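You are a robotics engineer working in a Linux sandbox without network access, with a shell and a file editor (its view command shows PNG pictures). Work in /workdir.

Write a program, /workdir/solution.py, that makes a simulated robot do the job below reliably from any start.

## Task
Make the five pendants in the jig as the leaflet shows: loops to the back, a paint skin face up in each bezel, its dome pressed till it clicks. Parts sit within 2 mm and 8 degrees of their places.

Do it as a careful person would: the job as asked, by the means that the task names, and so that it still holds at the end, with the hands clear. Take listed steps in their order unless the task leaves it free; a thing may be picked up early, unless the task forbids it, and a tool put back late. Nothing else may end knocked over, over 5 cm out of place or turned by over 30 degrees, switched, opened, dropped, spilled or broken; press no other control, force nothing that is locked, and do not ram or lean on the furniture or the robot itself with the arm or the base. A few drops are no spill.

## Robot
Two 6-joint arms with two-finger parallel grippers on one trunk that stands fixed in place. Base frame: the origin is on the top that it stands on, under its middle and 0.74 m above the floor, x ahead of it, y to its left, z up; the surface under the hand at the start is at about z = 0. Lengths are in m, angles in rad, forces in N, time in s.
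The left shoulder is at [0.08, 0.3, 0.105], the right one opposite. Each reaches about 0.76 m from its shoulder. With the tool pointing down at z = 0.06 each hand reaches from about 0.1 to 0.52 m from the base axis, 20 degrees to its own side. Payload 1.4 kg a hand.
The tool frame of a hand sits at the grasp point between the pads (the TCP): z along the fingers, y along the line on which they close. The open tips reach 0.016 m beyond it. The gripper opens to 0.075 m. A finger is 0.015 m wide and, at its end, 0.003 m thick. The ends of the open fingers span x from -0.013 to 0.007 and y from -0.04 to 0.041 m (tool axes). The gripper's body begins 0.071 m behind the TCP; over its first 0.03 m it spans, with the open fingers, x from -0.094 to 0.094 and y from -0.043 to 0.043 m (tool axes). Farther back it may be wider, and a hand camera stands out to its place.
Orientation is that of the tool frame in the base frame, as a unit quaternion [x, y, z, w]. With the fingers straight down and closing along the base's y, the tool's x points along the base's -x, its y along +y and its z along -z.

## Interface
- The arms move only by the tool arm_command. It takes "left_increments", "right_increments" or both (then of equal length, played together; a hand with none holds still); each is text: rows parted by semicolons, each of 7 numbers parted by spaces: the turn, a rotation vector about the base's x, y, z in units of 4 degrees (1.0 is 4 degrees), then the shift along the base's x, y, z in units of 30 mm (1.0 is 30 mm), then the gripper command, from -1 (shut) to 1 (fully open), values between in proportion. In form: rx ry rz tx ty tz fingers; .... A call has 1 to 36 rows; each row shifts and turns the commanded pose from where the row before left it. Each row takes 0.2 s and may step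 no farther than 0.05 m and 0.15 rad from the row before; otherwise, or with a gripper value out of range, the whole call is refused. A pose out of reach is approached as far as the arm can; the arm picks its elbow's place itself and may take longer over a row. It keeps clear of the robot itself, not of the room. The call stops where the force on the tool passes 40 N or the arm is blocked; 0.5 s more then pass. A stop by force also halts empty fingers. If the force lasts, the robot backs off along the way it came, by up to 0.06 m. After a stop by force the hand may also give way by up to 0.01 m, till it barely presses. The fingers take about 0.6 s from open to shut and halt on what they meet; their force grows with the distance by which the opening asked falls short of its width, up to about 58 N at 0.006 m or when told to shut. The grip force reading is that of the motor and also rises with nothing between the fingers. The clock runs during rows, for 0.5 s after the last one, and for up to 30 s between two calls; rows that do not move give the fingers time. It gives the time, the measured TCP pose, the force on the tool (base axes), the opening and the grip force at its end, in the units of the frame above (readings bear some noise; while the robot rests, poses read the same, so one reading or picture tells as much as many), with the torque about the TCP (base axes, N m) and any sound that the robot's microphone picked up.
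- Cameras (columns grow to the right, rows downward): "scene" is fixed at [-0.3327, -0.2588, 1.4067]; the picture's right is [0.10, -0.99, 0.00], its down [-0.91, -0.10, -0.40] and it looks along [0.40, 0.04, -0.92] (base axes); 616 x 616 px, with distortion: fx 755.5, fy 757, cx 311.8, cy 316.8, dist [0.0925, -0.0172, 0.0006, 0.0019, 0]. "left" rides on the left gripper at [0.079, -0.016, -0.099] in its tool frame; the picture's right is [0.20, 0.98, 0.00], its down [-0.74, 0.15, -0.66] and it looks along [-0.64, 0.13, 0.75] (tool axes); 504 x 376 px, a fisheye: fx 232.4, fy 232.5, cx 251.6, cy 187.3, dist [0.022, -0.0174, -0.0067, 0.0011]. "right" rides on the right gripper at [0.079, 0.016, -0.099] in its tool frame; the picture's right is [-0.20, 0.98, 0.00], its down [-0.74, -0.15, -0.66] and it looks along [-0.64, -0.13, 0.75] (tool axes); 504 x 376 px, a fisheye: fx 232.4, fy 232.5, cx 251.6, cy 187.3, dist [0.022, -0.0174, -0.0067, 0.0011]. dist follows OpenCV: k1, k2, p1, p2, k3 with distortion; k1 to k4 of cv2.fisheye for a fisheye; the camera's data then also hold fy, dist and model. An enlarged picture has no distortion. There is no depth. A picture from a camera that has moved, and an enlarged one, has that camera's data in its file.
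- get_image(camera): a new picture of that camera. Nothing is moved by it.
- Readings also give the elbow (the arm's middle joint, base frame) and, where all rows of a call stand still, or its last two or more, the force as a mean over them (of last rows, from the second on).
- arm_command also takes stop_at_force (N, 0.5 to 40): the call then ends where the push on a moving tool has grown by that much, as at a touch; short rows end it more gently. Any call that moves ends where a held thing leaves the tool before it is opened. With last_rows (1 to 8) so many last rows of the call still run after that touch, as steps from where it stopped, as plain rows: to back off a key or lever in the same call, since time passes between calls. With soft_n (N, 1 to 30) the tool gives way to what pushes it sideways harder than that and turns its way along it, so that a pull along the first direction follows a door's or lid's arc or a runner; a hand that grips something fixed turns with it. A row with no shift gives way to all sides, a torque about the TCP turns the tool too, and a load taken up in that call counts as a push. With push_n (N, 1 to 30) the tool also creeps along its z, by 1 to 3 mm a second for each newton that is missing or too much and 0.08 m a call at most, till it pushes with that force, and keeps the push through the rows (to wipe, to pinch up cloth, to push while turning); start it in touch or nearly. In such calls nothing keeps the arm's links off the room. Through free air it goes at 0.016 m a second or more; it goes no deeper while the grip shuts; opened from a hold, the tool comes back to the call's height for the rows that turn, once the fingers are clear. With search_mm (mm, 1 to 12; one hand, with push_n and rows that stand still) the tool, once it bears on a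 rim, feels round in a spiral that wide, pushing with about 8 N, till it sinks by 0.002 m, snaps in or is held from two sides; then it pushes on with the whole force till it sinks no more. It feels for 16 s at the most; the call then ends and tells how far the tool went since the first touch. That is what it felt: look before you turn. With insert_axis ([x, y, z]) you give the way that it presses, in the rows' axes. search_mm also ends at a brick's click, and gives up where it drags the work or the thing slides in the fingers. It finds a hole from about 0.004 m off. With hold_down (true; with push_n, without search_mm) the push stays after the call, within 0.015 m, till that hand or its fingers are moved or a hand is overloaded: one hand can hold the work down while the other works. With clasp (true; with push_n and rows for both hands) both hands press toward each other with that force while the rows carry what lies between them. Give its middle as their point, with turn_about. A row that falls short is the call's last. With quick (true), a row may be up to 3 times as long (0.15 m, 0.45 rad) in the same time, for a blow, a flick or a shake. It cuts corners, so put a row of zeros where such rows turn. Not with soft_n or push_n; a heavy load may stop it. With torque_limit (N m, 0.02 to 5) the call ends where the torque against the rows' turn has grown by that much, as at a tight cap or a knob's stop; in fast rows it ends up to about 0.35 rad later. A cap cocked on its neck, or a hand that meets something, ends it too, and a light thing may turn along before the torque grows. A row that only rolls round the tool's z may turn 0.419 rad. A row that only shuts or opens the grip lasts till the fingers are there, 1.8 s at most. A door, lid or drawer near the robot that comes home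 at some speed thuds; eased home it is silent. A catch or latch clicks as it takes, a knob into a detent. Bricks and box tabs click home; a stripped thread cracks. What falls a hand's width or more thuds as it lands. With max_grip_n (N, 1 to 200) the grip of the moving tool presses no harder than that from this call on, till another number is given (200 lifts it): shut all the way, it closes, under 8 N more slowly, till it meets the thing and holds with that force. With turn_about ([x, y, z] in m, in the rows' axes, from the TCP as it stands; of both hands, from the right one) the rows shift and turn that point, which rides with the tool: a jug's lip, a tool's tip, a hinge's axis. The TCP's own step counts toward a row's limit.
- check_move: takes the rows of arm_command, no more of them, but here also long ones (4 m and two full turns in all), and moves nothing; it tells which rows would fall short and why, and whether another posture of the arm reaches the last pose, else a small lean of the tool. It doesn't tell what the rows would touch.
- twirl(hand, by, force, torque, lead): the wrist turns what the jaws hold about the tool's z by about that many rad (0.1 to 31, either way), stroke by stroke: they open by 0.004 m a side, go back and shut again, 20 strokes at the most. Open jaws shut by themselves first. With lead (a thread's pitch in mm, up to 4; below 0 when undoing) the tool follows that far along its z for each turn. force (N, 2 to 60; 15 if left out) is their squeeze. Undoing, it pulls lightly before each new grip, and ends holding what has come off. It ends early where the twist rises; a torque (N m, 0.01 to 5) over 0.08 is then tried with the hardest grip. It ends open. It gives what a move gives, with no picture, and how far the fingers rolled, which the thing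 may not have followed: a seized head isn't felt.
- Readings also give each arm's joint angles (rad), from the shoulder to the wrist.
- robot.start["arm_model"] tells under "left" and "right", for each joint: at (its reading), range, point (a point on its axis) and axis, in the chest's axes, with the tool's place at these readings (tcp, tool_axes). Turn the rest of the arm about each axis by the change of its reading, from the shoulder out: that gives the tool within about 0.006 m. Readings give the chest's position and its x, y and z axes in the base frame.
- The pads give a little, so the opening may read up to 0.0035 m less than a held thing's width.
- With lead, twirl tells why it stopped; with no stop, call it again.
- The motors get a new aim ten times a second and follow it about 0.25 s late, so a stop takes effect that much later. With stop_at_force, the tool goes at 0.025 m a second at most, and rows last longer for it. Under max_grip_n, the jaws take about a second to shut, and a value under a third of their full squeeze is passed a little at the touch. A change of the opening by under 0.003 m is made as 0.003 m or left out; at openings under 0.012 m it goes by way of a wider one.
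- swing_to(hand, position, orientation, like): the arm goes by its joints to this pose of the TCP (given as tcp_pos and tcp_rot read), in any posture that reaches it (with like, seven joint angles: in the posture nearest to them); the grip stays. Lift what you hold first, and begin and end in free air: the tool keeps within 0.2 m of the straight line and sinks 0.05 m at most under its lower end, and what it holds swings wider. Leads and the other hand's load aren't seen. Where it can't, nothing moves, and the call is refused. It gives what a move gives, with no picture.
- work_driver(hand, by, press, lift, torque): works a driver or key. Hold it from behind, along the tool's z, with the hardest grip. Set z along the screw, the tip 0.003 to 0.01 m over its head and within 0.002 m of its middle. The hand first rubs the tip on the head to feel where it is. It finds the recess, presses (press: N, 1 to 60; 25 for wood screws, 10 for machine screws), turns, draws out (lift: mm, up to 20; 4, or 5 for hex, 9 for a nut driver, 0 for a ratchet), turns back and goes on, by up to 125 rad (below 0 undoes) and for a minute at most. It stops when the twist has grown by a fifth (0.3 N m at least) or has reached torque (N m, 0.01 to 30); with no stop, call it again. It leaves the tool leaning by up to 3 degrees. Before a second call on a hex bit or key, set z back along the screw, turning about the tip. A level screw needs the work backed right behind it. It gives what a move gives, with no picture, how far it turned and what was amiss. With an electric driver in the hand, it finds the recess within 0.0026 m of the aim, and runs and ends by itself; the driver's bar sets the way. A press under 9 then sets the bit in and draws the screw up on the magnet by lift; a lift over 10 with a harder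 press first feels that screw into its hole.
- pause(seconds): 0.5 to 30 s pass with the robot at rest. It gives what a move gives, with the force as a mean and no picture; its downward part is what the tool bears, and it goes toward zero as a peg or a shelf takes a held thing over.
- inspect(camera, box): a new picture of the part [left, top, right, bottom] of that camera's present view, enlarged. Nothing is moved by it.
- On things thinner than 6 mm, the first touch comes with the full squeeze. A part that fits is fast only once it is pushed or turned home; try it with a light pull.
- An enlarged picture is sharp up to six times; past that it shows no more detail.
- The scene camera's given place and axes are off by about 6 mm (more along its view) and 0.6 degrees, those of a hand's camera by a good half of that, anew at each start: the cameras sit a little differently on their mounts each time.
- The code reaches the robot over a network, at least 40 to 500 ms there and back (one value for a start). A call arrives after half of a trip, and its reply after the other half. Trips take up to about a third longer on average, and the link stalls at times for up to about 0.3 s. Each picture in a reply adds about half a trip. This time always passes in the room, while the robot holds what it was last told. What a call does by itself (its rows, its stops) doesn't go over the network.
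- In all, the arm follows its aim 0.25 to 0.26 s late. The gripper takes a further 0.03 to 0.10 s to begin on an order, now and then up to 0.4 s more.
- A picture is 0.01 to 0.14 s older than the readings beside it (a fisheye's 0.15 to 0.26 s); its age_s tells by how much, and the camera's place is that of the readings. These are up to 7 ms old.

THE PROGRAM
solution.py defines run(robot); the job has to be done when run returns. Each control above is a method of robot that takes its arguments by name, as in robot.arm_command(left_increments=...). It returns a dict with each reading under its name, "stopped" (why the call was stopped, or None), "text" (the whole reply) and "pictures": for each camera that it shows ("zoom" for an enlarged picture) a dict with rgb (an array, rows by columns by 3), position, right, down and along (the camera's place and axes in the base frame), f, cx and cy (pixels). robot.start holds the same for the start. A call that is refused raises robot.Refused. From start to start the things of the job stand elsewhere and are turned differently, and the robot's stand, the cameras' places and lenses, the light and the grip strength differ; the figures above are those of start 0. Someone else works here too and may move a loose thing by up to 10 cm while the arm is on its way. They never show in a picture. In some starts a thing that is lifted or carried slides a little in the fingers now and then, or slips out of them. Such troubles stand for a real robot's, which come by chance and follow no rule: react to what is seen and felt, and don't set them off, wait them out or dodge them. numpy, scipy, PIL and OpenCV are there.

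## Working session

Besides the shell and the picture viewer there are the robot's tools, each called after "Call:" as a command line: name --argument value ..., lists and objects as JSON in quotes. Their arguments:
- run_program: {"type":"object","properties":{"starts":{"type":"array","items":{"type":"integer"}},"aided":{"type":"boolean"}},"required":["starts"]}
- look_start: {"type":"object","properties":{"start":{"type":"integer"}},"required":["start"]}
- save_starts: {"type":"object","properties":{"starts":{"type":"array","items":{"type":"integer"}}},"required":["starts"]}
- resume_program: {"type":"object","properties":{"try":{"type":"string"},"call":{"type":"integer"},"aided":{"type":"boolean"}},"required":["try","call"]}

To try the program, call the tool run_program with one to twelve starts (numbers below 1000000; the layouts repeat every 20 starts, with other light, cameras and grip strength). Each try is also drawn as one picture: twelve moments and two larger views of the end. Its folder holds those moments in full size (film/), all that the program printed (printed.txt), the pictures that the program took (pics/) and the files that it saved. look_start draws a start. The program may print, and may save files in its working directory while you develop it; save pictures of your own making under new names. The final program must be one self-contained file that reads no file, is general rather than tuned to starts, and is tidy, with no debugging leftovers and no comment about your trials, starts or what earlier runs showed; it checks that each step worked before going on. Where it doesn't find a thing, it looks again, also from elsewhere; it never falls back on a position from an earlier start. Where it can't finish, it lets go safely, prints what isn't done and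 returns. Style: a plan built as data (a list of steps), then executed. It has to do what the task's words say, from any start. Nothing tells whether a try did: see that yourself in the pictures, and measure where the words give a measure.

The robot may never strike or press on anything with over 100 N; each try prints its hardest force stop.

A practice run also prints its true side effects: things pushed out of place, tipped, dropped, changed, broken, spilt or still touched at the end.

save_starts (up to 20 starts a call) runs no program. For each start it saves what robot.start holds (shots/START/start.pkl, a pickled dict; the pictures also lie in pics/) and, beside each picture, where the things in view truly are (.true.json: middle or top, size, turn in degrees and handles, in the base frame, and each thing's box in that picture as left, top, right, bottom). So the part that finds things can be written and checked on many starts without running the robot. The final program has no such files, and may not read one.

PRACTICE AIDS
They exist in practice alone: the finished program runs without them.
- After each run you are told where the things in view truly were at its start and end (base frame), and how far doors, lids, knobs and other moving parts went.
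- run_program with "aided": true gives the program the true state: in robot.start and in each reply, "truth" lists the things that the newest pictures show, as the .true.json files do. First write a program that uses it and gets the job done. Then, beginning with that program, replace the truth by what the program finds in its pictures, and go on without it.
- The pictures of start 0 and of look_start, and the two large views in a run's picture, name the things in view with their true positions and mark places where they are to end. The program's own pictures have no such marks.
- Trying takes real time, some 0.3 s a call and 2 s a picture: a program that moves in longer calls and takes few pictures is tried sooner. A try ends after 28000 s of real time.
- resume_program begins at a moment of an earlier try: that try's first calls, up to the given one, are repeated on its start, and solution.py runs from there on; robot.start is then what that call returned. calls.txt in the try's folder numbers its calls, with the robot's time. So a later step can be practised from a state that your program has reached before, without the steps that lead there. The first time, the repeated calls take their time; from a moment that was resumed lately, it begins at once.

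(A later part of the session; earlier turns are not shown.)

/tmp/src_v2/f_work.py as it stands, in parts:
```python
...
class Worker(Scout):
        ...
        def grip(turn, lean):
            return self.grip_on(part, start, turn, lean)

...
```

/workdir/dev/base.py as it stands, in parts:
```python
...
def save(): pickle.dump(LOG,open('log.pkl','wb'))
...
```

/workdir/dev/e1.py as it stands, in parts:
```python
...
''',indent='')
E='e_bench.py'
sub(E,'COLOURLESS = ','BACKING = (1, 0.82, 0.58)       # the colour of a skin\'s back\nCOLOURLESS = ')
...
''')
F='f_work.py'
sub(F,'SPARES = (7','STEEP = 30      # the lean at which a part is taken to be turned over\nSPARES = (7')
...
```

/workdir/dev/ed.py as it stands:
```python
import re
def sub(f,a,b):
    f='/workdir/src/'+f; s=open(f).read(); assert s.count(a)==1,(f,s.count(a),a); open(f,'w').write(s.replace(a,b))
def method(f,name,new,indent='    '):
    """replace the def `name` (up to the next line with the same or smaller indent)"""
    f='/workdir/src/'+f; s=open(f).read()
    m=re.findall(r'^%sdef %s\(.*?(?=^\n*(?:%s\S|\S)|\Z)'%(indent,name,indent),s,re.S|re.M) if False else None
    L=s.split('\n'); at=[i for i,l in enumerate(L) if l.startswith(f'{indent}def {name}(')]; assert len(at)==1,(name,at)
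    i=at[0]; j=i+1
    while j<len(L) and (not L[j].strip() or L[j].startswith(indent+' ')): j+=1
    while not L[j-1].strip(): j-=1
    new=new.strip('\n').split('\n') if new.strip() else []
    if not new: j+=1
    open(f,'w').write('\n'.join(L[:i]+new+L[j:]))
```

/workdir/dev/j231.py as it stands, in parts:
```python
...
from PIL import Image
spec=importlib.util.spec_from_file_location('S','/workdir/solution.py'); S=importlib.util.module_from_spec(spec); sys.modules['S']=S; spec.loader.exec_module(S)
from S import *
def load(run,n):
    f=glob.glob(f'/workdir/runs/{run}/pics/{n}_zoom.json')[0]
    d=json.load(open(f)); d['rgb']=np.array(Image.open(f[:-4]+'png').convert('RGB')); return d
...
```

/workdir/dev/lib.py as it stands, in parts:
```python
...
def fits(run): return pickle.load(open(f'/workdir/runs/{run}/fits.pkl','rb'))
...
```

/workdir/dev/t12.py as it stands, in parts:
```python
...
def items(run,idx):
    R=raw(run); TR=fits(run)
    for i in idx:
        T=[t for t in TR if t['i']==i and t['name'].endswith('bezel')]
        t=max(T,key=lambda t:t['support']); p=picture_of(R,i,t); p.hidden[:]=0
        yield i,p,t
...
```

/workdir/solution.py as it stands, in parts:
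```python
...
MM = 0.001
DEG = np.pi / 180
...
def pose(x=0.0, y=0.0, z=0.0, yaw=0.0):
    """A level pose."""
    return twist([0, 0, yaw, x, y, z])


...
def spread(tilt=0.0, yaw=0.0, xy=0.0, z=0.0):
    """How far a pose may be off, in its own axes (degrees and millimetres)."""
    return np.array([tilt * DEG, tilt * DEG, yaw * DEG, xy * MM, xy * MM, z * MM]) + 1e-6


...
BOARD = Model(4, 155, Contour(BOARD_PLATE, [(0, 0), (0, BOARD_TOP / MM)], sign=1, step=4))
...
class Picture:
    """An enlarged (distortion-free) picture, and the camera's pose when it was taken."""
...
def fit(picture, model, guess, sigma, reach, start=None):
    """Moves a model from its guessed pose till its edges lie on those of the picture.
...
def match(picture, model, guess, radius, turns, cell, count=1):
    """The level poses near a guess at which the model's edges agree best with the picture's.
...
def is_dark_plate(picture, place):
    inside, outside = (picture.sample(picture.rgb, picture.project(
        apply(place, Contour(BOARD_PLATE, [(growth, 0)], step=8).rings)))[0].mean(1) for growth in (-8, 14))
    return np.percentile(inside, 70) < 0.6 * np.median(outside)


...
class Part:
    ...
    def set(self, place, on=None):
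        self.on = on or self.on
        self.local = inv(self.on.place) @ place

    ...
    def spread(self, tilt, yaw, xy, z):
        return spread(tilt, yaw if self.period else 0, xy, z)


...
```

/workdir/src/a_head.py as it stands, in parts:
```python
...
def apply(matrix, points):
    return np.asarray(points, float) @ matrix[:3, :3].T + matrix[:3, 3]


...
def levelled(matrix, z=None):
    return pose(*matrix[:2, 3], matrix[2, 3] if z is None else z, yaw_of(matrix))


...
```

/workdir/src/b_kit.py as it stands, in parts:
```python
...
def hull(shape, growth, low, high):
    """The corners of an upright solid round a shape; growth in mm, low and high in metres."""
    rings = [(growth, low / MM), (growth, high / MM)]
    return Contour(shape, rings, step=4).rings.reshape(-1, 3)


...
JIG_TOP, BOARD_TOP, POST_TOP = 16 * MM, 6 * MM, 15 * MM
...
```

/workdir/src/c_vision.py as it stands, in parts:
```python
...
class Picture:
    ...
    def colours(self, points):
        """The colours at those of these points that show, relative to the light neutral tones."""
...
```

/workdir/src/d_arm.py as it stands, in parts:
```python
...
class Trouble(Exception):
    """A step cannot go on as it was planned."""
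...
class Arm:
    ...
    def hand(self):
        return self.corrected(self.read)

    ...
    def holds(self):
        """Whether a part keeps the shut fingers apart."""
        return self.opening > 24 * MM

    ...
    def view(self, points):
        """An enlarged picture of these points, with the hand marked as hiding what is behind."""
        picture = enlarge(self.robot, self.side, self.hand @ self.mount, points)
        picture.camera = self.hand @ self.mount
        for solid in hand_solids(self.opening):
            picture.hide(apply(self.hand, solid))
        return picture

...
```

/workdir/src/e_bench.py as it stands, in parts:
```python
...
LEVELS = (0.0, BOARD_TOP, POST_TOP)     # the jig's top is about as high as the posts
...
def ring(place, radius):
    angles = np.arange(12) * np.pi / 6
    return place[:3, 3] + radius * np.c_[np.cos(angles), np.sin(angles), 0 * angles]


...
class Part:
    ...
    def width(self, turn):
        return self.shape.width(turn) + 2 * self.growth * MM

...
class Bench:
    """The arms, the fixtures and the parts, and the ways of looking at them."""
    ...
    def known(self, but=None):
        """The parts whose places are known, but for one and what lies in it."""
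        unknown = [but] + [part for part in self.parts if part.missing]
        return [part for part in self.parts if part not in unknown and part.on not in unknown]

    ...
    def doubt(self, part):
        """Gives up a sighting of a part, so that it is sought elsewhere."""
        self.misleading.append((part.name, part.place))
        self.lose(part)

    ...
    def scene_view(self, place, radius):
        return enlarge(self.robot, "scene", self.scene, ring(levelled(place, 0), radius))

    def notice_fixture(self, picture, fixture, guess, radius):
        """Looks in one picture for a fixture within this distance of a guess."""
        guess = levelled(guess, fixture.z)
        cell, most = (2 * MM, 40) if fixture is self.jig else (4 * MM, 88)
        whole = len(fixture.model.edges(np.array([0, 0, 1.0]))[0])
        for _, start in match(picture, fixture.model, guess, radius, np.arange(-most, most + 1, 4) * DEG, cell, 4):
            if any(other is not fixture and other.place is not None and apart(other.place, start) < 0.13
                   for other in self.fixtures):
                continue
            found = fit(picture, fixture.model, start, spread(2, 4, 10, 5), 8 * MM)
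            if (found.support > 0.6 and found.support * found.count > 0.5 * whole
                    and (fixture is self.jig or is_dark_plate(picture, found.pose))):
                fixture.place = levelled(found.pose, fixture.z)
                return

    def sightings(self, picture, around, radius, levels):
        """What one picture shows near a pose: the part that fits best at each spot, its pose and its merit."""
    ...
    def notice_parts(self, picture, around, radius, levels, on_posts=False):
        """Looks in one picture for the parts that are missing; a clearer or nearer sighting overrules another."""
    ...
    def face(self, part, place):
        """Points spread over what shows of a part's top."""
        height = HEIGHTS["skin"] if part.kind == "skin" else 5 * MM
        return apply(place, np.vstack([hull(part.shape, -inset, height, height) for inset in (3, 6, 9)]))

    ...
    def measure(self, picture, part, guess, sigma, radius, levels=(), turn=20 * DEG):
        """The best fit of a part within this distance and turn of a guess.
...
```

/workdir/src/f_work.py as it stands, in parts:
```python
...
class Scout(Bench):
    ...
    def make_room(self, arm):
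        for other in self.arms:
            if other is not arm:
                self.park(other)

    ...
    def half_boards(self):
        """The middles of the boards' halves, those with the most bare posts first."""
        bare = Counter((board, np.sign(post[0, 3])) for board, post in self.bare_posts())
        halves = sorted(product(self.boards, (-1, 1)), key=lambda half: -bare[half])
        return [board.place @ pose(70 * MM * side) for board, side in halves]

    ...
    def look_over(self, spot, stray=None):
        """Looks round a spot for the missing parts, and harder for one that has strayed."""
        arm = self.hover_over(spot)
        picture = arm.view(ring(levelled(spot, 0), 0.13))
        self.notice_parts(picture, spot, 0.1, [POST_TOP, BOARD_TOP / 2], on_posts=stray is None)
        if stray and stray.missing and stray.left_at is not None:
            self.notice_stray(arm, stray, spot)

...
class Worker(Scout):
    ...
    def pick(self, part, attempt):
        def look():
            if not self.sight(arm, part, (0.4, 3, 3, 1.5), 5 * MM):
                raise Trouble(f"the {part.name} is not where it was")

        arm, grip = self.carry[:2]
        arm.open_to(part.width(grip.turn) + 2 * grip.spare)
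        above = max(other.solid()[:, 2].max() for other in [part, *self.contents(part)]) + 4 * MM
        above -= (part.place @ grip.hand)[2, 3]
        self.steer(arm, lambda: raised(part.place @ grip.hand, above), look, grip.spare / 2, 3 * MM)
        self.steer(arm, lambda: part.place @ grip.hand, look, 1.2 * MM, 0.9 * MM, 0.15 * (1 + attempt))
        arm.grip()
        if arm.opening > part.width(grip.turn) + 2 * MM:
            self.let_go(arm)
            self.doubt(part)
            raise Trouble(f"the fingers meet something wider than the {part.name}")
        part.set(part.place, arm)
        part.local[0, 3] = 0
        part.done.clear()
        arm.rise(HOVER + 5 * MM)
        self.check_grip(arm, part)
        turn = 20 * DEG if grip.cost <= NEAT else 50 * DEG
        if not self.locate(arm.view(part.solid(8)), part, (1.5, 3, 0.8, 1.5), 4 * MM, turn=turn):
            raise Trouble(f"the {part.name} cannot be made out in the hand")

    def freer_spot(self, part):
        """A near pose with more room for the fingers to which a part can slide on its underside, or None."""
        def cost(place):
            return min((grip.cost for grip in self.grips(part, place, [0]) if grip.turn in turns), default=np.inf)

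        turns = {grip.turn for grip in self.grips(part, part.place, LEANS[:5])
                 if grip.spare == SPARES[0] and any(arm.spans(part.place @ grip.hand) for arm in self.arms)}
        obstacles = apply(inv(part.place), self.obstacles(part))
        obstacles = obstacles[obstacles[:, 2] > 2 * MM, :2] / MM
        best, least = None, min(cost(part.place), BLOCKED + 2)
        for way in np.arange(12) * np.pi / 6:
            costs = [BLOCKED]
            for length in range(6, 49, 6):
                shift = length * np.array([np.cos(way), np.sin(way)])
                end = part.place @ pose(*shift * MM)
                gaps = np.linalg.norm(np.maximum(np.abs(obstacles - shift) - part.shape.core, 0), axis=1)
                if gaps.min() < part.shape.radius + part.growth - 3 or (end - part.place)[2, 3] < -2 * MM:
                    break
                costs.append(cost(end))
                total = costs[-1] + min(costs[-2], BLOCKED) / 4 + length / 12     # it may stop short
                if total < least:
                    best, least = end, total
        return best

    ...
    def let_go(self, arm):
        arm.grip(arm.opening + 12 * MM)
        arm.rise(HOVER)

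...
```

View /workdir/runs/063_start231/pics/004_zoom.png

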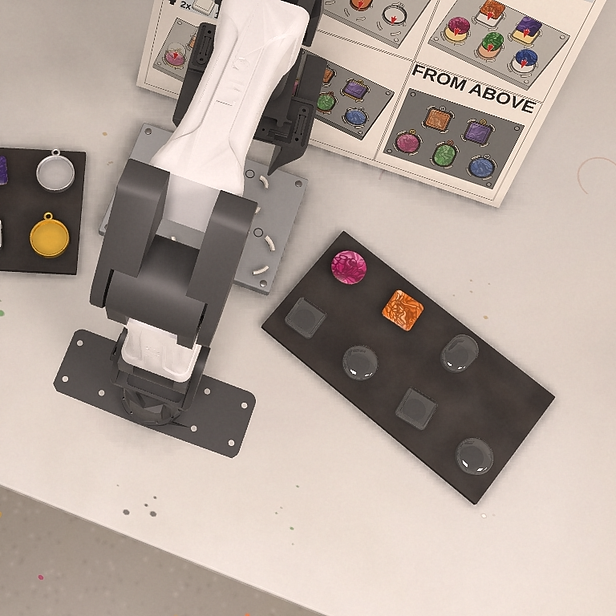

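```bash
cd /workdir/dev && cp ../solution.py sol063.py && sed -i "s#/workdir/solution.py#/workdir/dev/sol063.py#" j231.py && cat > j3.py <<'E'
from j231 import *
import os,re
def boards(l):
    out={}
    for f in glob.glob(f'/workdir/shots/{l}/**/*.true.json',recursive=True):
        t=json.load(open(f))
        for th in (t if isinstance(t,list) else t.get('things',[])):
            if 'board' in th.get('name',''): out[th['name']]=th.get('middle')
    return out
runs=sorted(glob.glob('/workdir/runs/0[456]*_start*'))[::-1]
seen=set()
for r in runs:
    s=int(r.split('start')[-1])
    if s in seen: continue
    fs=sorted(glob.glob(r+'/pics/*_zoom.json'),key=lambda f:int(f.split('/')[-1].split('_')[0]))[:4]
    if len(fs)<4: continue
    ds=[json.load(open(f)) for f in fs]
    if ds[0]['position'][2]<0.8: continue
    seen.add(s); B=boards(s%20); res={}
    for f,y in zip(fs,(-0.42,-0.14,0.14,0.42)):
        d=json.load(open(f))
        if d['position'][2]<0.8: break
        d['rgb']=np.array(Image.open(f[:-4]+'png').convert('RGB')); p=Picture(d)
        for sc,start in match(p,BOARD,pose(0.23,y,0,-np.pi/2),0.2,np.arange(-88,89,4)*DEG,4*MM,4):
            ft=fit(p,BOARD,start,spread(2,4,10,5),8*MM)
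            if ft.support>0.5 and ft.support*ft.count>0.45*218 and is_dark_plate(p,ft.pose):
                k=[n for n,m in B.items() if np.linalg.norm(np.array(m[:2])-ft.pose[:2,3])<0.12]
                k=k[0][:3] if k else 'FALSE%s'%ft.pose[:2,3].round(1).tolist()
                res[k]=max(res.get(k,0),round(ft.support,2))
    print(s,s%20,len(B),res,flush=True)
E
(OMP_NUM_THREADS=1 timeout 280 python3 j3.py > j3.txt 2>&1 &) ; cd /workdir/runs/063_start229 && python3 - <<'E'
import glob,json
fs=sorted(glob.glob('pics/*_zoom.json'),key=lambda f:int(f.split('/')[-1].split('_')[0]))
for i,f in enumerate(fs):
    if 180<=i<=262:
        d=json.load(open(f)); print(f[5:-10],[round(v,2) for v in d['position']],int(d['f']),end=' | ')
E
```

```text
457 [0.15, -0.55, 0.14] 1245 | 460 [0.15, -0.56, 0.15] 1218 | 464 [0.17, -0.26, 0.17] 1233 | 465 [0.17, -0.26, 0.17] 211 | 467 [0.16, -0.25, 0.15] 656 | 469 [0.16, -0.25, 0.15] 639 | 472 [0.16, -0.25, 0.17] 716 | 476 [0.16, -0.25, 0.17] 725 | 478 [0.16, -0.25, 0.16] 678 | 483 [0.07, -0.56, 0.16] 203 | 484 [0.07, -0.56, 0.16] 757 | 487 [0.08, -0.57, 0.15] 1274 | 489 [0.08, -0.56, 0.13] 1203 | 492 [0.07, -0.56, 0.16] 1205 | 495 [0.23, -0.22, 0.17] 1205 | 496 [0.23, -0.22, 0.17] 240 | 498 [0.23, -0.22, 0.15] 655 | 500 [0.23, -0.22, 0.16] 660 | 502 [0.22, -0.22, 0.15] 646 | 505 [0.22, -0.22, 0.17] 723 | 508 [0.22, -0.23, 0.17] 723 | 511 [0.22, -0.22, 0.16] 678 | 517 [0.07, -0.62, 0.17] 273 | 518 [0.07, -0.62, 0.17] 774 | 520 [0.08, -0.63, 0.15] 1311 | 522 [0.08, -0.63, 0.13] 1218 | 524 [0.08, -0.63, 0.13] 1231 | 527 [0.07, -0.63, 0.15] 1236 | 530 [0.17, -0.33, 0.17] 1236 | 531 [0.17, -0.33, 0.17] 291 | 533 [0.16, -0.32, 0.16] 659 | 536 [0.16, -0.32, 0.16] 665 | 538 [0.16, -0.32, 0.15] 643 | 541 [0.16, -0.32, 0.17] 719 | 545 [0.16, -0.32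, 0.17] 724 | 547 [0.16, -0.32, 0.16] 680 | 549 [0.16, -0.32, 0.16] 674 | 555 [0.16, 0.06, 0.13] 203 | 556 [0.16, 0.06, 0.13] 735 | 559 [0.16, 0.06, 0.14] 223 | 560 [0.16, 0.06, 0.14] 723 | 564 [0.15, 0.06, 0.11] 1218 | 566 [0.15, 0.06, 0.12] 1223 | 568 [0.2, 0.05, 0.13] 1275 | 575 [0.2, 0.07, 0.17] 250 | 576 [0.2, 0.07, 0.17] 792 | 578 [0.16, 0.11, 0.21] 283 | 579 [0.16, 0.11, 0.21] 281 | 586 [0.19, 0.04, 0.13] 203 | 587 [0.19, 0.04, 0.13] 631 | 591 [0.2, 0.02, 0.14] 203 | 592 [0.2, 0.02, 0.14] 678 | 595 [0.21, 0.02, 0.12] 1133 | 597 [0.2, 0.02, 0.12] 1137 | 599 [0.21, 0.02, 0.11] 1119 | 601 [0.21, 0.02, 0.1] 1103 | 603 [0.21, 0.03, 0.1] 1113 | 605 [0.21, 0.02, 0.1] 1113 | 612 [0.18, 0.04, 0.14] 203 | 613 [0.18, 0.04, 0.14] 704 | 620 [0.15, 0.09, 0.13] 261 | 621 [0.15, 0.09, 0.13] 741 | 625 [0.23, 0.03, 0.15] 203 | 626 [0.23, 0.03, 0.15] 702 | 629 [0.21, 0.03, 0.15] 203 | 630 [0.21, 0.03, 0.15] 718 | 633 [0.21, 0.03, 0.13] 1153 | 635 [0.21, 0.03, 0.13] 1159 | 637 [0.21, 0.03, 0.13] 1143 | 639 [0.21, 0.03, 0.12] 1090 | 645 [0.2, 0.14, 0.21] 302 | 646 [0.2, 0.14, 0.21] 292 | 652 [0.16, 0.07, 0.15] 232 | 653 [0.16, 0.07, 0.15] 733 | 656 [0.16, 0.06, 0.13] 217 | 657 [0.16, 0.06, 0.13] 734 | 660 [0.16, 0.06, 0.12] 1231 | 662 [0.16, 0.06, 0.11] 1215 | 666 [0.22, -0.29, 0.18] 209 | 667 [0.22, -0.29, 0.18] 723 | 671 [0.18, 0.04, 0.13] 203 | 672 [0.18, 0.04, 0.13] 678 | 675 [0.18, 0.03, 0.13] 203 | 
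```

```bash
cd /workdir/dev && cat > mont.py <<'E'
import sys
from PIL import Image, ImageDraw
run,names,cols,size=sys.argv[1],sys.argv[2].split(','),int(sys.argv[3]),int(sys.argv[4])
M=Image.new('RGB',(cols*size,size*((len(names)+cols-1)//cols)))
for i,n in enumerate(names):
    im=Image.open(f'/workdir/runs/{run}/pics/{n}_zoom.png').convert('RGB').resize((size,size))
    ImageDraw.Draw(im).text((4,4),n,fill=(255,0,0)); M.paste(im,(i%cols*size,i//cols*size))
M.save('a.png')
E
ls ../runs/063_start229/pics | head -30 | tr '\n' ' '; python3 mont.py 063_start229 555,556,560,564,568,576,579,587,592,595,605,613 4 320; cat j3.txt
```

```text
000_left.json 000_left.png 000_right.json 000_right.png 000_scene.json 000_scene.png 004_zoom.json 004_zoom.png 005_zoom.json 005_zoom.png 006_zoom.json 006_zoom.png 007_zoom.json 007_zoom.png 010_zoom.json 010_zoom.png 012_zoom.json 012_zoom.png 014_zoom.json 014_zoom.png 017_zoom.json 017_zoom.png 018_zoom.json 018_zoom.png 022_zoom.json 022_zoom.png 025_zoom.json 025_zoom.png 026_zoom.json 026_zoom.png Traceback (most recent call last):
  File "/workdir/dev/j3.py", line 27, in <module>
    k=[n for n,m in B.items() if np.linalg.norm(np.array(m[:2])-ft.pose[:2,3])<0.12]
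                                                         ~^^^^
TypeError: 'NoneType' object is not subscriptable
```

View /workdir/dev/a.png

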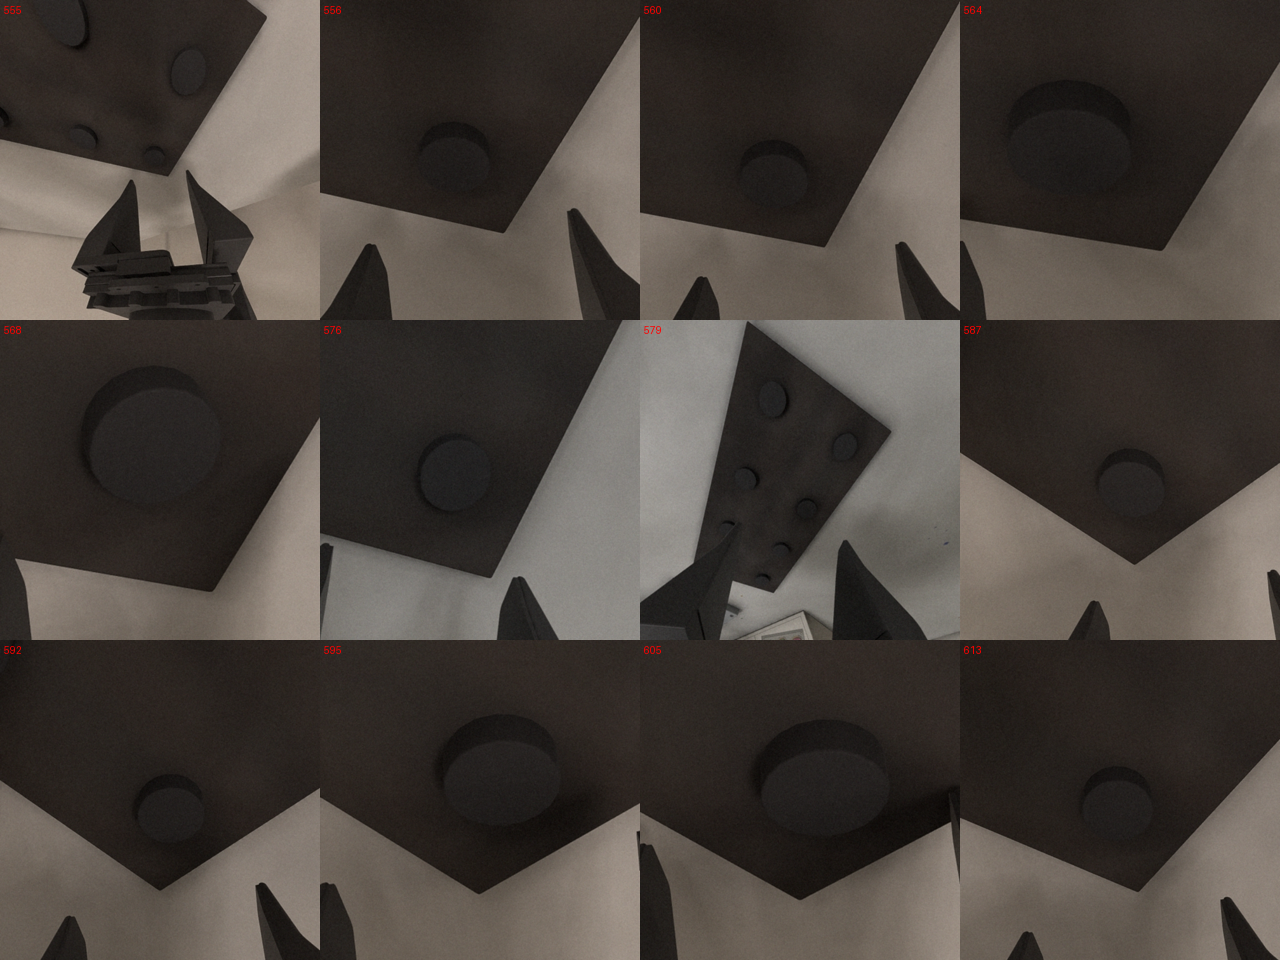

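```bash
cd /workdir/dev && python3 - <<'E'
import json,glob
t=json.load(open(glob.glob('/workdir/shots/3/**/*scene*.true.json',recursive=True)[0]))
print([x for x in (t if isinstance(t,list) else t['things']) if 'board' in x['name']][:1])
E
sed -i "s/th.get('middle')/th.get('middle') or th.get('top')/" j3.py; (OMP_NUM_THREADS=1 timeout 280 python3 j3.py > j3.txt 2>&1 &) ; python3 mont.py 063_start229 004,005,010,012,014,017,018,022,484,487,518,520 4 320
```

```text
[{'name': 'dome board', 'centre': [0.232, -0.337, 0.008], 'size': [0.27, 0.14, 0.015], 'yaw': -93.0, 'tilt': 0, 'foot_top_z': [0.0, 0.015], 'box': [398, 339, 583, 495]}]
```

View /workdir/dev/a.png

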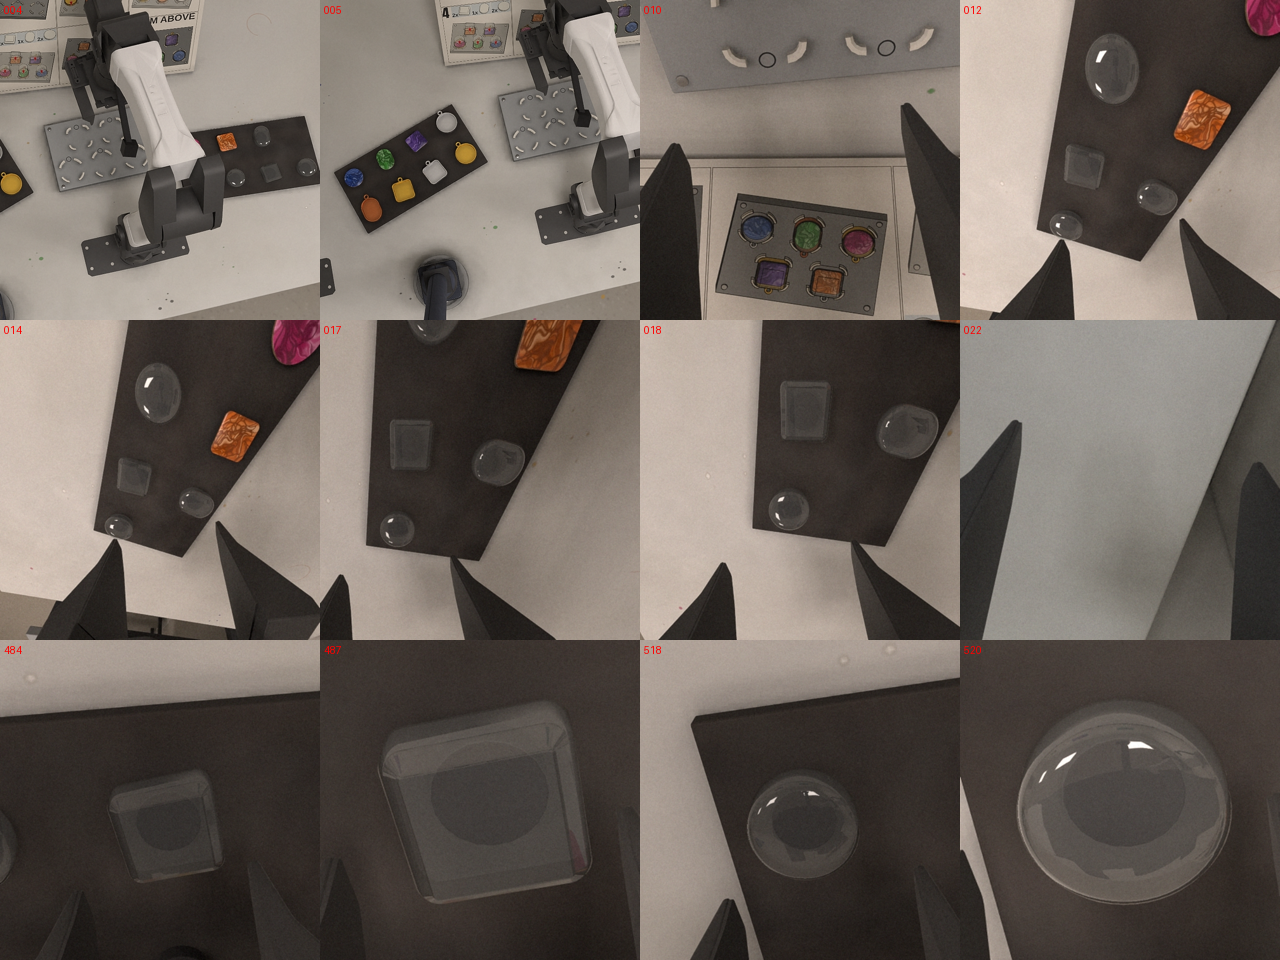

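```bash
cd /workdir/dev && pkill -f j3.py; sed -i "s/th.get('middle') or th.get('top')/th.get('centre')/" j3.py; (OMP_NUM_THREADS=1 timeout 280 python3 j3.py > j3.txt 2>&1 &) ; cd /workdir/runs/063_start229 && python3 - <<'E'
import glob,json
fs=sorted(glob.glob('pics/*_zoom.json'),key=lambda f:int(f.split('/')[-1].split('_')[0]))
for i,f in enumerate(fs):
    d=json.load(open(f))
    if int(f[5:-10])<556 and d['position'][2]>0.19: print(f[5:-10],[round(v,2) for v in d['position']],int(d['f']),end=' | ')
E
cat printed.txt | head -3; grep -n "" calls.txt | sed -n 548,556p
```

```text
004 [-0.04, -0.09, 1.13] 1131 | 005 [-0.04, -0.09, 1.13] 1117 | 006 [-0.04, -0.09, 1.13] 2196 | 007 [-0.04, -0.09, 1.13] 2155 | 010 [0.21, -0.28, 0.24] 634 | 012 [0.17, -0.5, 0.21] 331 | 014 [0.17, -0.5, 0.21] 283 | 017 [0.16, -0.57, 0.22] 306 | 018 [0.16, -0.57, 0.22] 359 | 022 [0.2, 0.28, 0.24] 640 | 025 [0.16, 0.1, 0.21] 292 | 026 [0.16, 0.1, 0.21] 287 | 030 [0.21, -0.08, 0.22] 258 | 031 [0.21, -0.08, 0.22] 290 | 035 [0.18, -0.5, 0.22] 275 | 036 [0.18, -0.5, 0.22] 296 | 039 [0.16, -0.57, 0.22] 305 | 040 [0.16, -0.57, 0.22] 356 | 044 [0.16, 0.11, 0.22] 298 | 045 [0.16, 0.11, 0.22] 288 | 050 [0.21, -0.08, 0.22] 260 | 051 [0.21, -0.08, 0.22] 290 | 366 [0.17, 0.1, 0.21] 286 | 367 [0.17, 0.1, 0.21] 282 | 370 [0.22, -0.09, 0.22] 275 | 371 [0.22, -0.09, 0.22] 293 | 373 [0.19, -0.43, 0.23] 295 | 374 [0.19, -0.43, 0.23] 304 | To seat the blue round skin: the right hand does not settle where it should.
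To seat the clear square dome: the clear square dome is not where it was.
To seat the clear square dome: the right hand does not settle where it should.
548:548 1252.1 s arm_command
549:549 1252.5 s inspect
550:550 1254.4 s arm_command
551:551 1255.0 s check_move
552:552 1255.5 s check_move
553:553 1255.9 s check_move
554:554 1256.3 s check_move
555:555 1261.2 s arm_command
556:556 1261.5 s inspect
```

```bash
cd /workdir/dev && cat > j4.py <<'E'
from j231 import *
import pickle
run='063_start229'
class R: pass
r=R(); r.start=pickle.load(open('/workdir/shots/9/start.pkl','rb'))
b=Bench(r)
def contrast(picture,part,place):
    around=picture.colours(apply(place,hull(part.shape,9,0,0))); face=picture.colours(b.face(part,place))
    return None if around is None or face is None else (round(np.median(face.mean(1))/np.median(around.mean(1)),2),round(float(np.median(around)),2))
for n,spot in (('367',(0.2,0.09)),('371',(0.25,-0.05)),('374',(0.186,-0.49)),('014',(0.186,-0.49))):
    p=Picture(load(run,n))
    print(n,round(p.faint,2))
    for part,place,merit in b.sightings(p,pose(*spot),0.1,[POST_TOP,BOARD_TOP/2]):
        print('   ',part.name,place[:3,3].round(3),round(merit,2),contrast(p,part,place))
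sq=[q for q in b.parts if q.name=='clear square dome'][0]; rd=[q for q in b.parts if q.name=='clear round dome'][0]
for n,part,at in (('556',sq,(0.233,0.127)),('560',sq,(0.233,0.127)),('564',sq,(0.233,0.127)),('587',sq,(0.233,0.127)),('592',sq,(0.233,0.127)),('595',sq,(0.233,0.127)),('613',sq,(0.233,0.127)),('484',sq,(0.141,-0.591)),('487',sq,(0.141,-0.591)),('489',sq,(0.141,-0.591)),('518',rd,(0.135,-0.661)),('520',rd,(0.135,-0.661))):
    p=Picture(load(run,n)); part.on=b.jig
    f=b.measure(p,part,pose(*at,POST_TOP,-np.pi/2),(1,10,10,1.5),24*MM,LEVELS)
    print(n,round(p.faint,2),f.pose[:3,3].round(3),round(f.support,2),f.count,contrast(p,part,f.pose))
E
OMP_NUM_THREADS=1 python3 j4.py; cat j3.txt; python3 mont.py 063_start229 367,371,374 3 400
```

```text
367 2.25
    clear square dome [0.238 0.132 0.011] 0.24 (np.float32(0.37), 0.64)
371 2.19
    clear square dome [ 0.311 -0.108  0.005] 0.24 (np.float32(0.35), 0.74)
374 1.91
    pink round skin [ 0.234 -0.438  0.019] 0.73 (np.float32(1.89), 0.23)
    clear square dome [ 0.161 -0.425  0.018] 0.73 (np.float32(1.44), 0.25)
    clear oval dome [ 0.211 -0.58   0.004] 0.67 (np.float32(1.55), 0.25)
    clear round dome [ 0.148 -0.496  0.013] 0.61 (np.float32(1.45), 0.26)
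    clear square dome [ 0.134 -0.568  0.006] 0.57 (np.float32(1.37), 0.28)
014 1.94
    orange square skin [ 0.236 -0.508  0.018] 0.83 (np.float32(2.04), 0.22)
    clear round dome [ 0.163 -0.496  0.017] 0.81 (np.float32(1.42), 0.26)
    clear oval dome [ 0.225 -0.578  0.009] 0.71 (np.float32(1.57), 0.24)
    clear square dome [ 0.15  -0.565  0.011] 0.63 (np.float32(1.33), 0.28)
    pink round skin [ 0.253 -0.438  0.014] 0.39 (np.float32(1.65), 0.21)
556 2.32 [0.238 0.109 0.016] 0.57 100 (np.float32(0.83), 0.33)
560 2.32 [0.237 0.109 0.017] 0.52 100 (np.float32(0.77), 0.33)
564 2.4 [0.235 0.108 0.015] 0.55 100 (np.float32(0.74), 0.4)
587 2.17 [0.241 0.104 0.016] 0.55 100 (np.float32(0.52), 0.55)
592 2.38 [0.245 0.105 0.015] 0.6 100 (np.float32(0.71), 0.35)
595 2.35 [0.233 0.127 0.015] 0.0 0 (np.float32(2.45), 0.34)
613 2.35 [0.246 0.113 0.008] 0.67 100 (np.float32(0.85), 0.33)
484 2.29 [ 0.149 -0.572  0.012] 0.82 100 (np.float32(1.39), 0.27)
487 2.3 [ 0.148 -0.573  0.014] 0.91 100 (np.float32(1.36), 0.71)
489 2.32 [ 0.149 -0.574  0.013] 0.89 100 (np.float32(1.42), 0.69)
518 2.07 [ 0.145 -0.641  0.009] 0.89 92 (np.float32(1.41), 0.27)
520 2.16 [ 0.146 -0.643  0.012] 0.91 92 (np.float32(1.33), 0.66)
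231 11 1 {'dom': 1.0, 'FALSE[0.2, -0.3]': 0.62, 'FALSE[0.2, -0.0]': 1.0}
230 10 1 {'dom': 0.65, 'FALSE[0.2, 0.1]': 0.99}
229 9 0 {'FALSE[0.2, -0.6]': 0.73, 'FALSE[0.2, 0.0]': 0.99}
228 8 0 {'FALSE[0.2, -0.5]': 1.0, 'FALSE[0.2, 0.0]': 0.76}
227 7 0 {'FALSE[0.2, -0.6]': 0.68, 'FALSE[0.2, 0.0]': 1.0}
226 6 0 {'FALSE[0.2, -0.6]': 0.85, 'FALSE[0.2, 0.0]': 1.0}
223 3 1 {'dom': 0.6, 'FALSE[0.2, 0.3]': 0.94}
222 2 0 {'FALSE[0.2, -0.0]': 1.0, 'FALSE[0.2, 0.5]': 0.78}
221 1 0 {'FALSE[0.2, -0.5]': 0.68, 'FALSE[0.2, -0.0]': 0.99}
220 0 0 {'FALSE[0.2, -0.5]': 1.0, 'FALSE[0.2, 0.0]': 0.97}
217 17 2 {'bez': 0.96}
159 19 0 {'FALSE[0.2, -0.6]': 1.0, 'FALSE[0.2, 0.0]': 1.0}
158 18 1 {'FALSE[0.2, -0.3]': 0.58, 'bez': 0.85}
155 15 1 {'FALSE[0.2, -0.4]': 0.78, 'bez': 0.89}
152 12 0 {'FALSE[0.2, -0.6]': 1.0, 'FALSE[0.2, 0.0]': 0.7}
150 10 1 {'dom': 1.0, 'FALSE[0.2, 0.1]': 0.83}
146 6 0 {'FALSE[0.2, -0.5]': 0.79, 'FALSE[0.2, -0.6]': 0.78, 'FALSE[0.2, 0.0]': 0.99}
145 5 1 {'FALSE[0.2, 0.1]': 0.99}
143 3 1 {'dom': 0.67, 'FALSE[0.2, 0.3]': 0.98}
142 2 0 {'FALSE[0.2, -0.1]': 1.0, 'FALSE[0.2, 0.5]': 0.81}
141 1 0 {'FALSE[0.2, -0.5]': 1.0}
140 0 0 {'FALSE[0.2, -0.5]': 0.78, 'FALSE[0.2, 0.0]': 1.0}
6 6 0 {'FALSE[0.2, -0.5]': 0.83, 'FALSE[0.2, 0.0]': 1.0}
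4 4 0 {'FALSE[0.2, -0.6]': 1.0, 'FALSE[0.2, -0.0]': 1.0}
1 1 0 {'FALSE[0.2, -0.5]': 0.66, 'FALSE[0.2, -0.0]': 1.0}
0 0 0 {'FALSE[0.2, -0.5]': 1.0, 'FALSE[0.2, 0.0]': 1.0}
197 17 2 {'bez': 0.95}
177 17 2 {'dom': 0.56, 'bez': 0.94}
157 17 2 {'dom': 0.82, 'bez': 0.99}
138 18 1 {'FALSE[0.2, -0.3]': 0.88, 'bez': 0.95}
137 17 2 {'dom': 0.54, 'bez': 0.94}
135 15 1 {'FALSE[0.2, -0.3]': 0.73, 'FALSE[0.2, -0.4]': 0.65, 'bez': 1.0}
130 10 1 {'dom': 0.65, 'FALSE[0.2, 0.1]': 1.0}
125 5 1 {'FALSE[0.2, 0.1]': 1.0}
123 3 1 {'dom': 0.72, 'FALSE[0.2, 0.3]': 0.99}
122 2 0 {'FALSE[0.2, -0.1]': 0.99, 'FALSE[0.2, 0.5]': 1.0}
117 17 2 {'bez': 0.98}
113 13 0 {'FALSE[0.2, -0.6]': 1.0}
112 12 0 {'FALSE[0.2, -0.6]': 1.0, 'FALSE[0.2, 0.0]': 1.0}
111 11 1 {'dom': 1.0, 'FALSE[0.2, -0.0]': 1.0, 'FALSE[0.2, -0.1]': 0.6}
109 9 0 {'FALSE[0.2, -0.5]': 0.72, 'FALSE[0.2, 0.0]': 0.99}
108 8 0 {'FALSE[0.1, -0.6]': 0.86, 'FALSE[0.2, 0.0]': 1.0}
107 7 0 {'FALSE[0.2, -0.6]': 0.76, 'FALSE[0.2, -0.5]': 0.59, 'FALSE[0.2, 0.0]': 1.0}
106 6 0 {'FALSE[0.2, -0.5]': 0.87, 'FALSE[0.2, -0.6]': 0.87, 'FALSE[0.2, 0.0]': 0.99}
104 4 0 {'FALSE[0.2, -0.6]': 0.86, 'FALSE[0.2, -0.0]': 0.99}
103 3 1 {'FALSE[0.2, 0.3]': 0.96}
102 2 0 {'FALSE[0.2, -0.1]': 1.0, 'FALSE[0.2, 0.5]': 0.93}
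101 1 0 {'FALSE[0.2, -0.0]': 0.98}
97 17 2 {'bez': 0.98}
95 15 1 {'FALSE[0.2, -0.3]': 0.6, 'bez': 1.0}
85 5 1 {'dom': 0.67, 'FALSE[0.2, 0.1]': 0.9}
83 3 1 {'dom': 0.61, 'FALSE[0.2, 0.3]': 0.97}
82 2 0 {'FALSE[0.2, -0.0]': 1.0, 'FALSE[0.2, 0.5]': 0.81}
80 0 0 {'FALSE[0.2, -0.5]': 0.66, 'FALSE[0.2, 0.0]': 0.99}
72 12 0 {'FALSE[0.2, -0.6]': 1.0, 'FALSE[0.2, -0.5]': 0.65, 'FALSE[0.2, 0.0]': 1.0}
71 11 1 {'dom': 0.85, 'FALSE[0.2, -0.0]': 1.0}
70 10 1 {'FALSE[0.2, 0.1]': 1.0}
67 7 0 {'FALSE[0.2, -0.5]': 0.81, 'FALSE[0.2, 0.0]': 0.99}
66 6 0 {'FALSE[0.2, -0.5]': 0.85, 'FALSE[0.2, 0.0]': 0.99}
65 5 1 {'dom': 0.62, 'FALSE[0.2, 0.1]': 1.0}
61 1 0 {'FALSE[0.2, -0.5]': 0.63, 'FALSE[0.2, -0.0]': 1.0}
62 2 0 {'FALSE[0.2, -0.0]': 1.0, 'FALSE[0.2, 0.5]': 0.97}
69 9 0 {'FALSE[0.2, -0.6]': 0.67, 'FALSE[0.2, -0.5]': 0.51, 'FALSE[0.2, 0.0]': 0.99}
60 0 0 {'FALSE[0.2, -0.5]': 0.78, 'FALSE[0.3, 0.0]': 1.0}
59 19 0 {'FALSE[0.2, -0.6]': 1.0}
54 14 0 {'FALSE[0.3, -0.5]': 0.96, 'FALSE[0.2, 0.0]': 1.0}
53 13 0 {'FALSE[0.2, -0.5]': 0.86, 'FALSE[0.2, 0.0]': 0.99}
52 12 0 {'FALSE[0.2, -0.6]': 1.0}
51 11 1 {'dom': 1.0, 'FALSE[0.2, -0.0]': 1.0, 'FALSE[0.2, -0.1]': 0.65}
48 8 0 {'FALSE[0.2, -0.6]': 1.0, 'FALSE[0.2, -0.5]': 0.62, 'FALSE[0.2, 0.0]': 1.0}
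45 5 1 {'FALSE[0.2, 0.1]': 0.99}
42 2 0 {'FALSE[0.2, -0.1]': 1.0, 'FALSE[0.2, 0.5]': 0.85}
57 17 2 {'dom': 0.6, 'bez': 0.94}
56 16 1 {'FALSE[0.2, 0.0]': 0.84, 'FALSE[0.2, -0.0]': 0.76}
55 15 1 {'FALSE[0.2, -0.4]': 0.75, 'bez': 0.83}
50 10 1 {'FALSE[0.2, 0.1]': 1.0}
49 9 0 {'FALSE[0.2, -0.6]': 0.63, 'FALSE[0.2, 0.0]': 0.99}
```

View /workdir/dev/a.png

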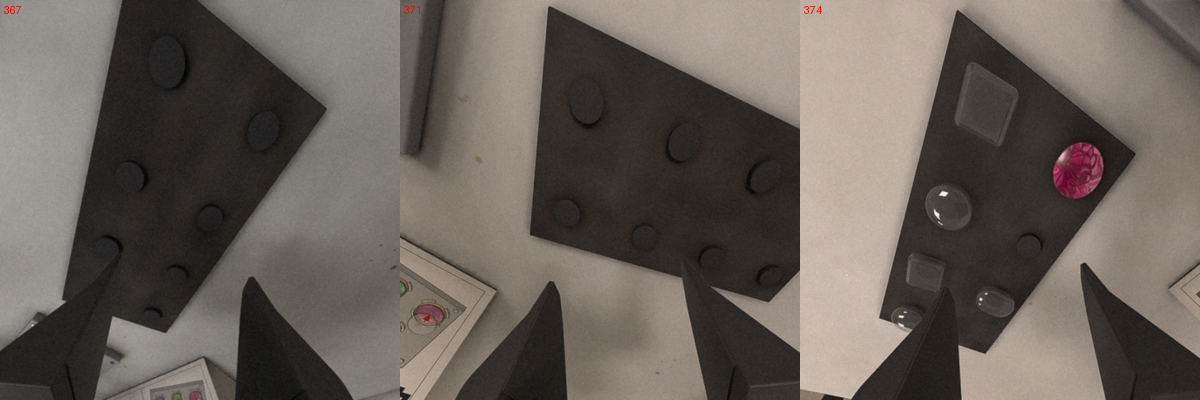

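```bash
cd /workdir/dev && cat > e.py <<'E'
from ed import *
sub('f_work.py',"if gaps.min() < part","if gaps.min(initial=np.inf) < part")
sub('e_bench.py','''    def notice_fixture(self, picture, fixture, guess, radius):
        """Looks in one picture for a fixture within this distance of a guess."""''',
'''    def notice_fixture(self, picture, fixture, guess, radius, least=0.6):
        """Looks in one picture for a fixture within this distance of a guess, and with the least support."""''')
sub('e_bench.py',"if (found.support > 0.6 and found.support * found.count > 0.5 * whole","if (found.support > min(least, fixture.fair) and found.support * found.count > 0.5 * whole")
method('f_work.py','survey','''    def find_fixtures(self, least):
        """Looks for the fixtures that are still unseen, with the arms at one lookout after another."""
        def unseen():
            return [fixture for fixture in self.fixtures if fixture.place is None]

        def notice(picture, x, y):
            for fixture in unseen():
                self.notice_fixture(picture, fixture, pose(x, y, 0, -np.pi / 2), 0.2, least)

        lookouts = self.lookouts()
        while unseen():
            for y in (-0.42, -0.14, 0.14, 0.42):
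                if unseen():
                    notice(self.scene_view(pose(0.23, y), 0.33), 0.23, y)
            if unseen():
                arm = next(lookouts, None)
                if arm is None:
                    break
                notice(arm.view(ring(levelled(arm.hand, 0), 0.3)), *arm.hand[:2, 3])
        return not unseen()

    def survey(self):
        """Finds the jig, the boards and the parts; the hands look where the scene camera cannot."""
        self.make_room(None)
        # An arm's dark link may pass for a half hidden board, so clear sightings are sought first.
        if not self.find_fixtures(0.8) and not self.find_fixtures(0.6):
            raise Trouble("the jig and the two boards are not all to be seen")
        for board in self.boards:
            self.notice_parts(self.scene_view(board.place, 0.17), board.place, 0.13, [POST_TOP], on_posts=True)
        for _ in range(2):
            for spot in self.half_boards():
                if len(self.known()) < len(self.parts):
                    self.look_over(spot)
''')
sub('f_work.py','''        if arm.opening > part.width(grip.turn) + 2 * MM:
            self.let_go(arm)
            self.doubt(part)
            raise Trouble(f"the fingers meet something wider than the {part.name}")''','''        if arm.opening > part.width(grip.turn) + 2 * MM or part.left_at is None and not arm.holds():
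            self.let_go(arm)
            self.doubt(part)
            raise Trouble(f"what the fingers meet is not the {part.name}")''')
E
python3 e.py; grep -n "def find_fixtures" -A42 ../src/f_work.py | tail -22; python3 - <<'E'
import pickle
F=pickle.load(open('/workdir/runs/062_start140/fits.pkl','rb'))
print(type(F),len(F)); x=F[5] if isinstance(F,list) else list(F.items())[5]; print(str(x)[:700])
E
sed -n 1,40p v.py
```

```text
148-    def survey(self):
149-        """Finds the jig, the boards and the parts; the hands look where the scene camera cannot."""
150-        self.make_room(None)
151-        # An arm's dark link may pass for a half hidden board, so clear sightings are sought first.
152-        if not self.find_fixtures(0.8) and not self.find_fixtures(0.6):
153-            raise Trouble("the jig and the two boards are not all to be seen")
154-        for board in self.boards:
155-            self.notice_parts(self.scene_view(board.place, 0.17), board.place, 0.13, [POST_TOP], on_posts=True)
156-        for _ in range(2):
157-            for spot in self.half_boards():
158-                if len(self.known()) < len(self.parts):
159-                    self.look_over(spot)
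160-
161-    def half_boards(self):
162-        """The middles of the boards' halves, those with the most bare posts first."""
163-        bare = Counter((board, np.sign(post[0, 3])) for board, post in self.bare_posts())
164-        halves = sorted(product(self.boards, (-1, 1)), key=lambda half: -bare[half])
165-        return [board.place @ pose(70 * MM * side) for board, side in halves]
166-
167-    def hover_over(self, spot):
168-        """Brings the nearer hand to a high view of a spot; gives its arm."""
169-        arm = min(self.arms, key=lambda arm: arm.radius(spot) + 0.05 * (arm not in self.away))
<class 'list'> 480
{'i': 4, 'camera': array([[-8.41309472e-02, -9.63695740e-01,  2.53401863e-01,
        -8.02000000e-02],
       [-9.96454707e-01,  8.13655553e-02, -2.13930522e-02,
        -1.38500000e-01],
       [-1.79002490e-06, -2.54303297e-01, -9.67124518e-01,
         1.12550000e+00],
       [ 0.00000000e+00,  0.00000000e+00,  0.00000000e+00,
         1.00000000e+00]]), 'hidden': b'x\x01\xed\xd0\x01\r\x00\x00\x00\xc2\xa0\xf7Om\x0e7\x88@a\xc0\x80\x01\x03\x06\x0c\x180`\xc0\x80\x01\x03\x06\x0c\x180`\xc0\x80\x01\x03\x06\x0c\x180`\xc0\x80\x01\x03\x06\x0c\x180`\xc0\x80\x01\x03\x06\x0c\x180`\xc0\x80\x01\x03\x06\x0c\x180`\xc0\x80\x01\x03\x06\x0c\x180`\xc0\x80\x01\x03\x06\x0c\x180`\xc0\x80\x01\x03\x06\x0c\x180`\
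"""v.py RUN i,j,.. [cols scale]: pictures of these calls with the best fits saved by replay.py"""
from lib import *
run=sys.argv[1]; idx=[int(x) for x in sys.argv[2].split(',')]; cols=int(sys.argv[3]) if sys.argv[3:] else 4; scale=float(sys.argv[4]) if sys.argv[4:] else .75
R=pickle.load(open(glob.glob(f'/workdir/runs/{run}*')[0]+'/rec.pkl','rb')); TR=fits(run) if os.path.exists(f'/workdir/runs/{run}/fits.pkl') else []
S={'ro':ROUND,'ov':OVAL,'sq':SQUARE}; ims=[]
for i in idx:
    while R['log'][i][0]!='inspect': i+=1
    d=dict(list(R['log'][i][2]['pictures'].values())[0]); d['rgb']=cv2.imdecode(d['rgb'],1); p=Picture(d); im=d['rgb'].copy(); best={}
    for t in TR:
        if t['i']==i and t['name'][2]=='-' and t['support']>best.get(t['name'],{'support':0})['support']+.04: best[t['name']]=t
    for t in TR:
        if t['i']==i and t.get('chosen'): best[t['name']]=t
    for n,t in enumerate(best.values()):
        p.camera=t['camera']; p.hidden=np.frombuffer(zlib.decompress(t['hidden']),np.uint8).reshape(p.hidden.shape)
        if 'raw' not in sys.argv:
          for u in seen_edges(p,part_model(t['name'][3:].strip('^'),S[t['name'][:2]],t['name'][-1]=='^'),t['pose'])[1]: cv2.circle(im,tuple((u+.5).astype(int).tolist()),1,[(0,255,255),(255,0,0),(0,255,0)][n%3],-1)
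    ims.append((str(i),im))
sheet(ims,'/workdir/dev/a.png',cols,scale)
```

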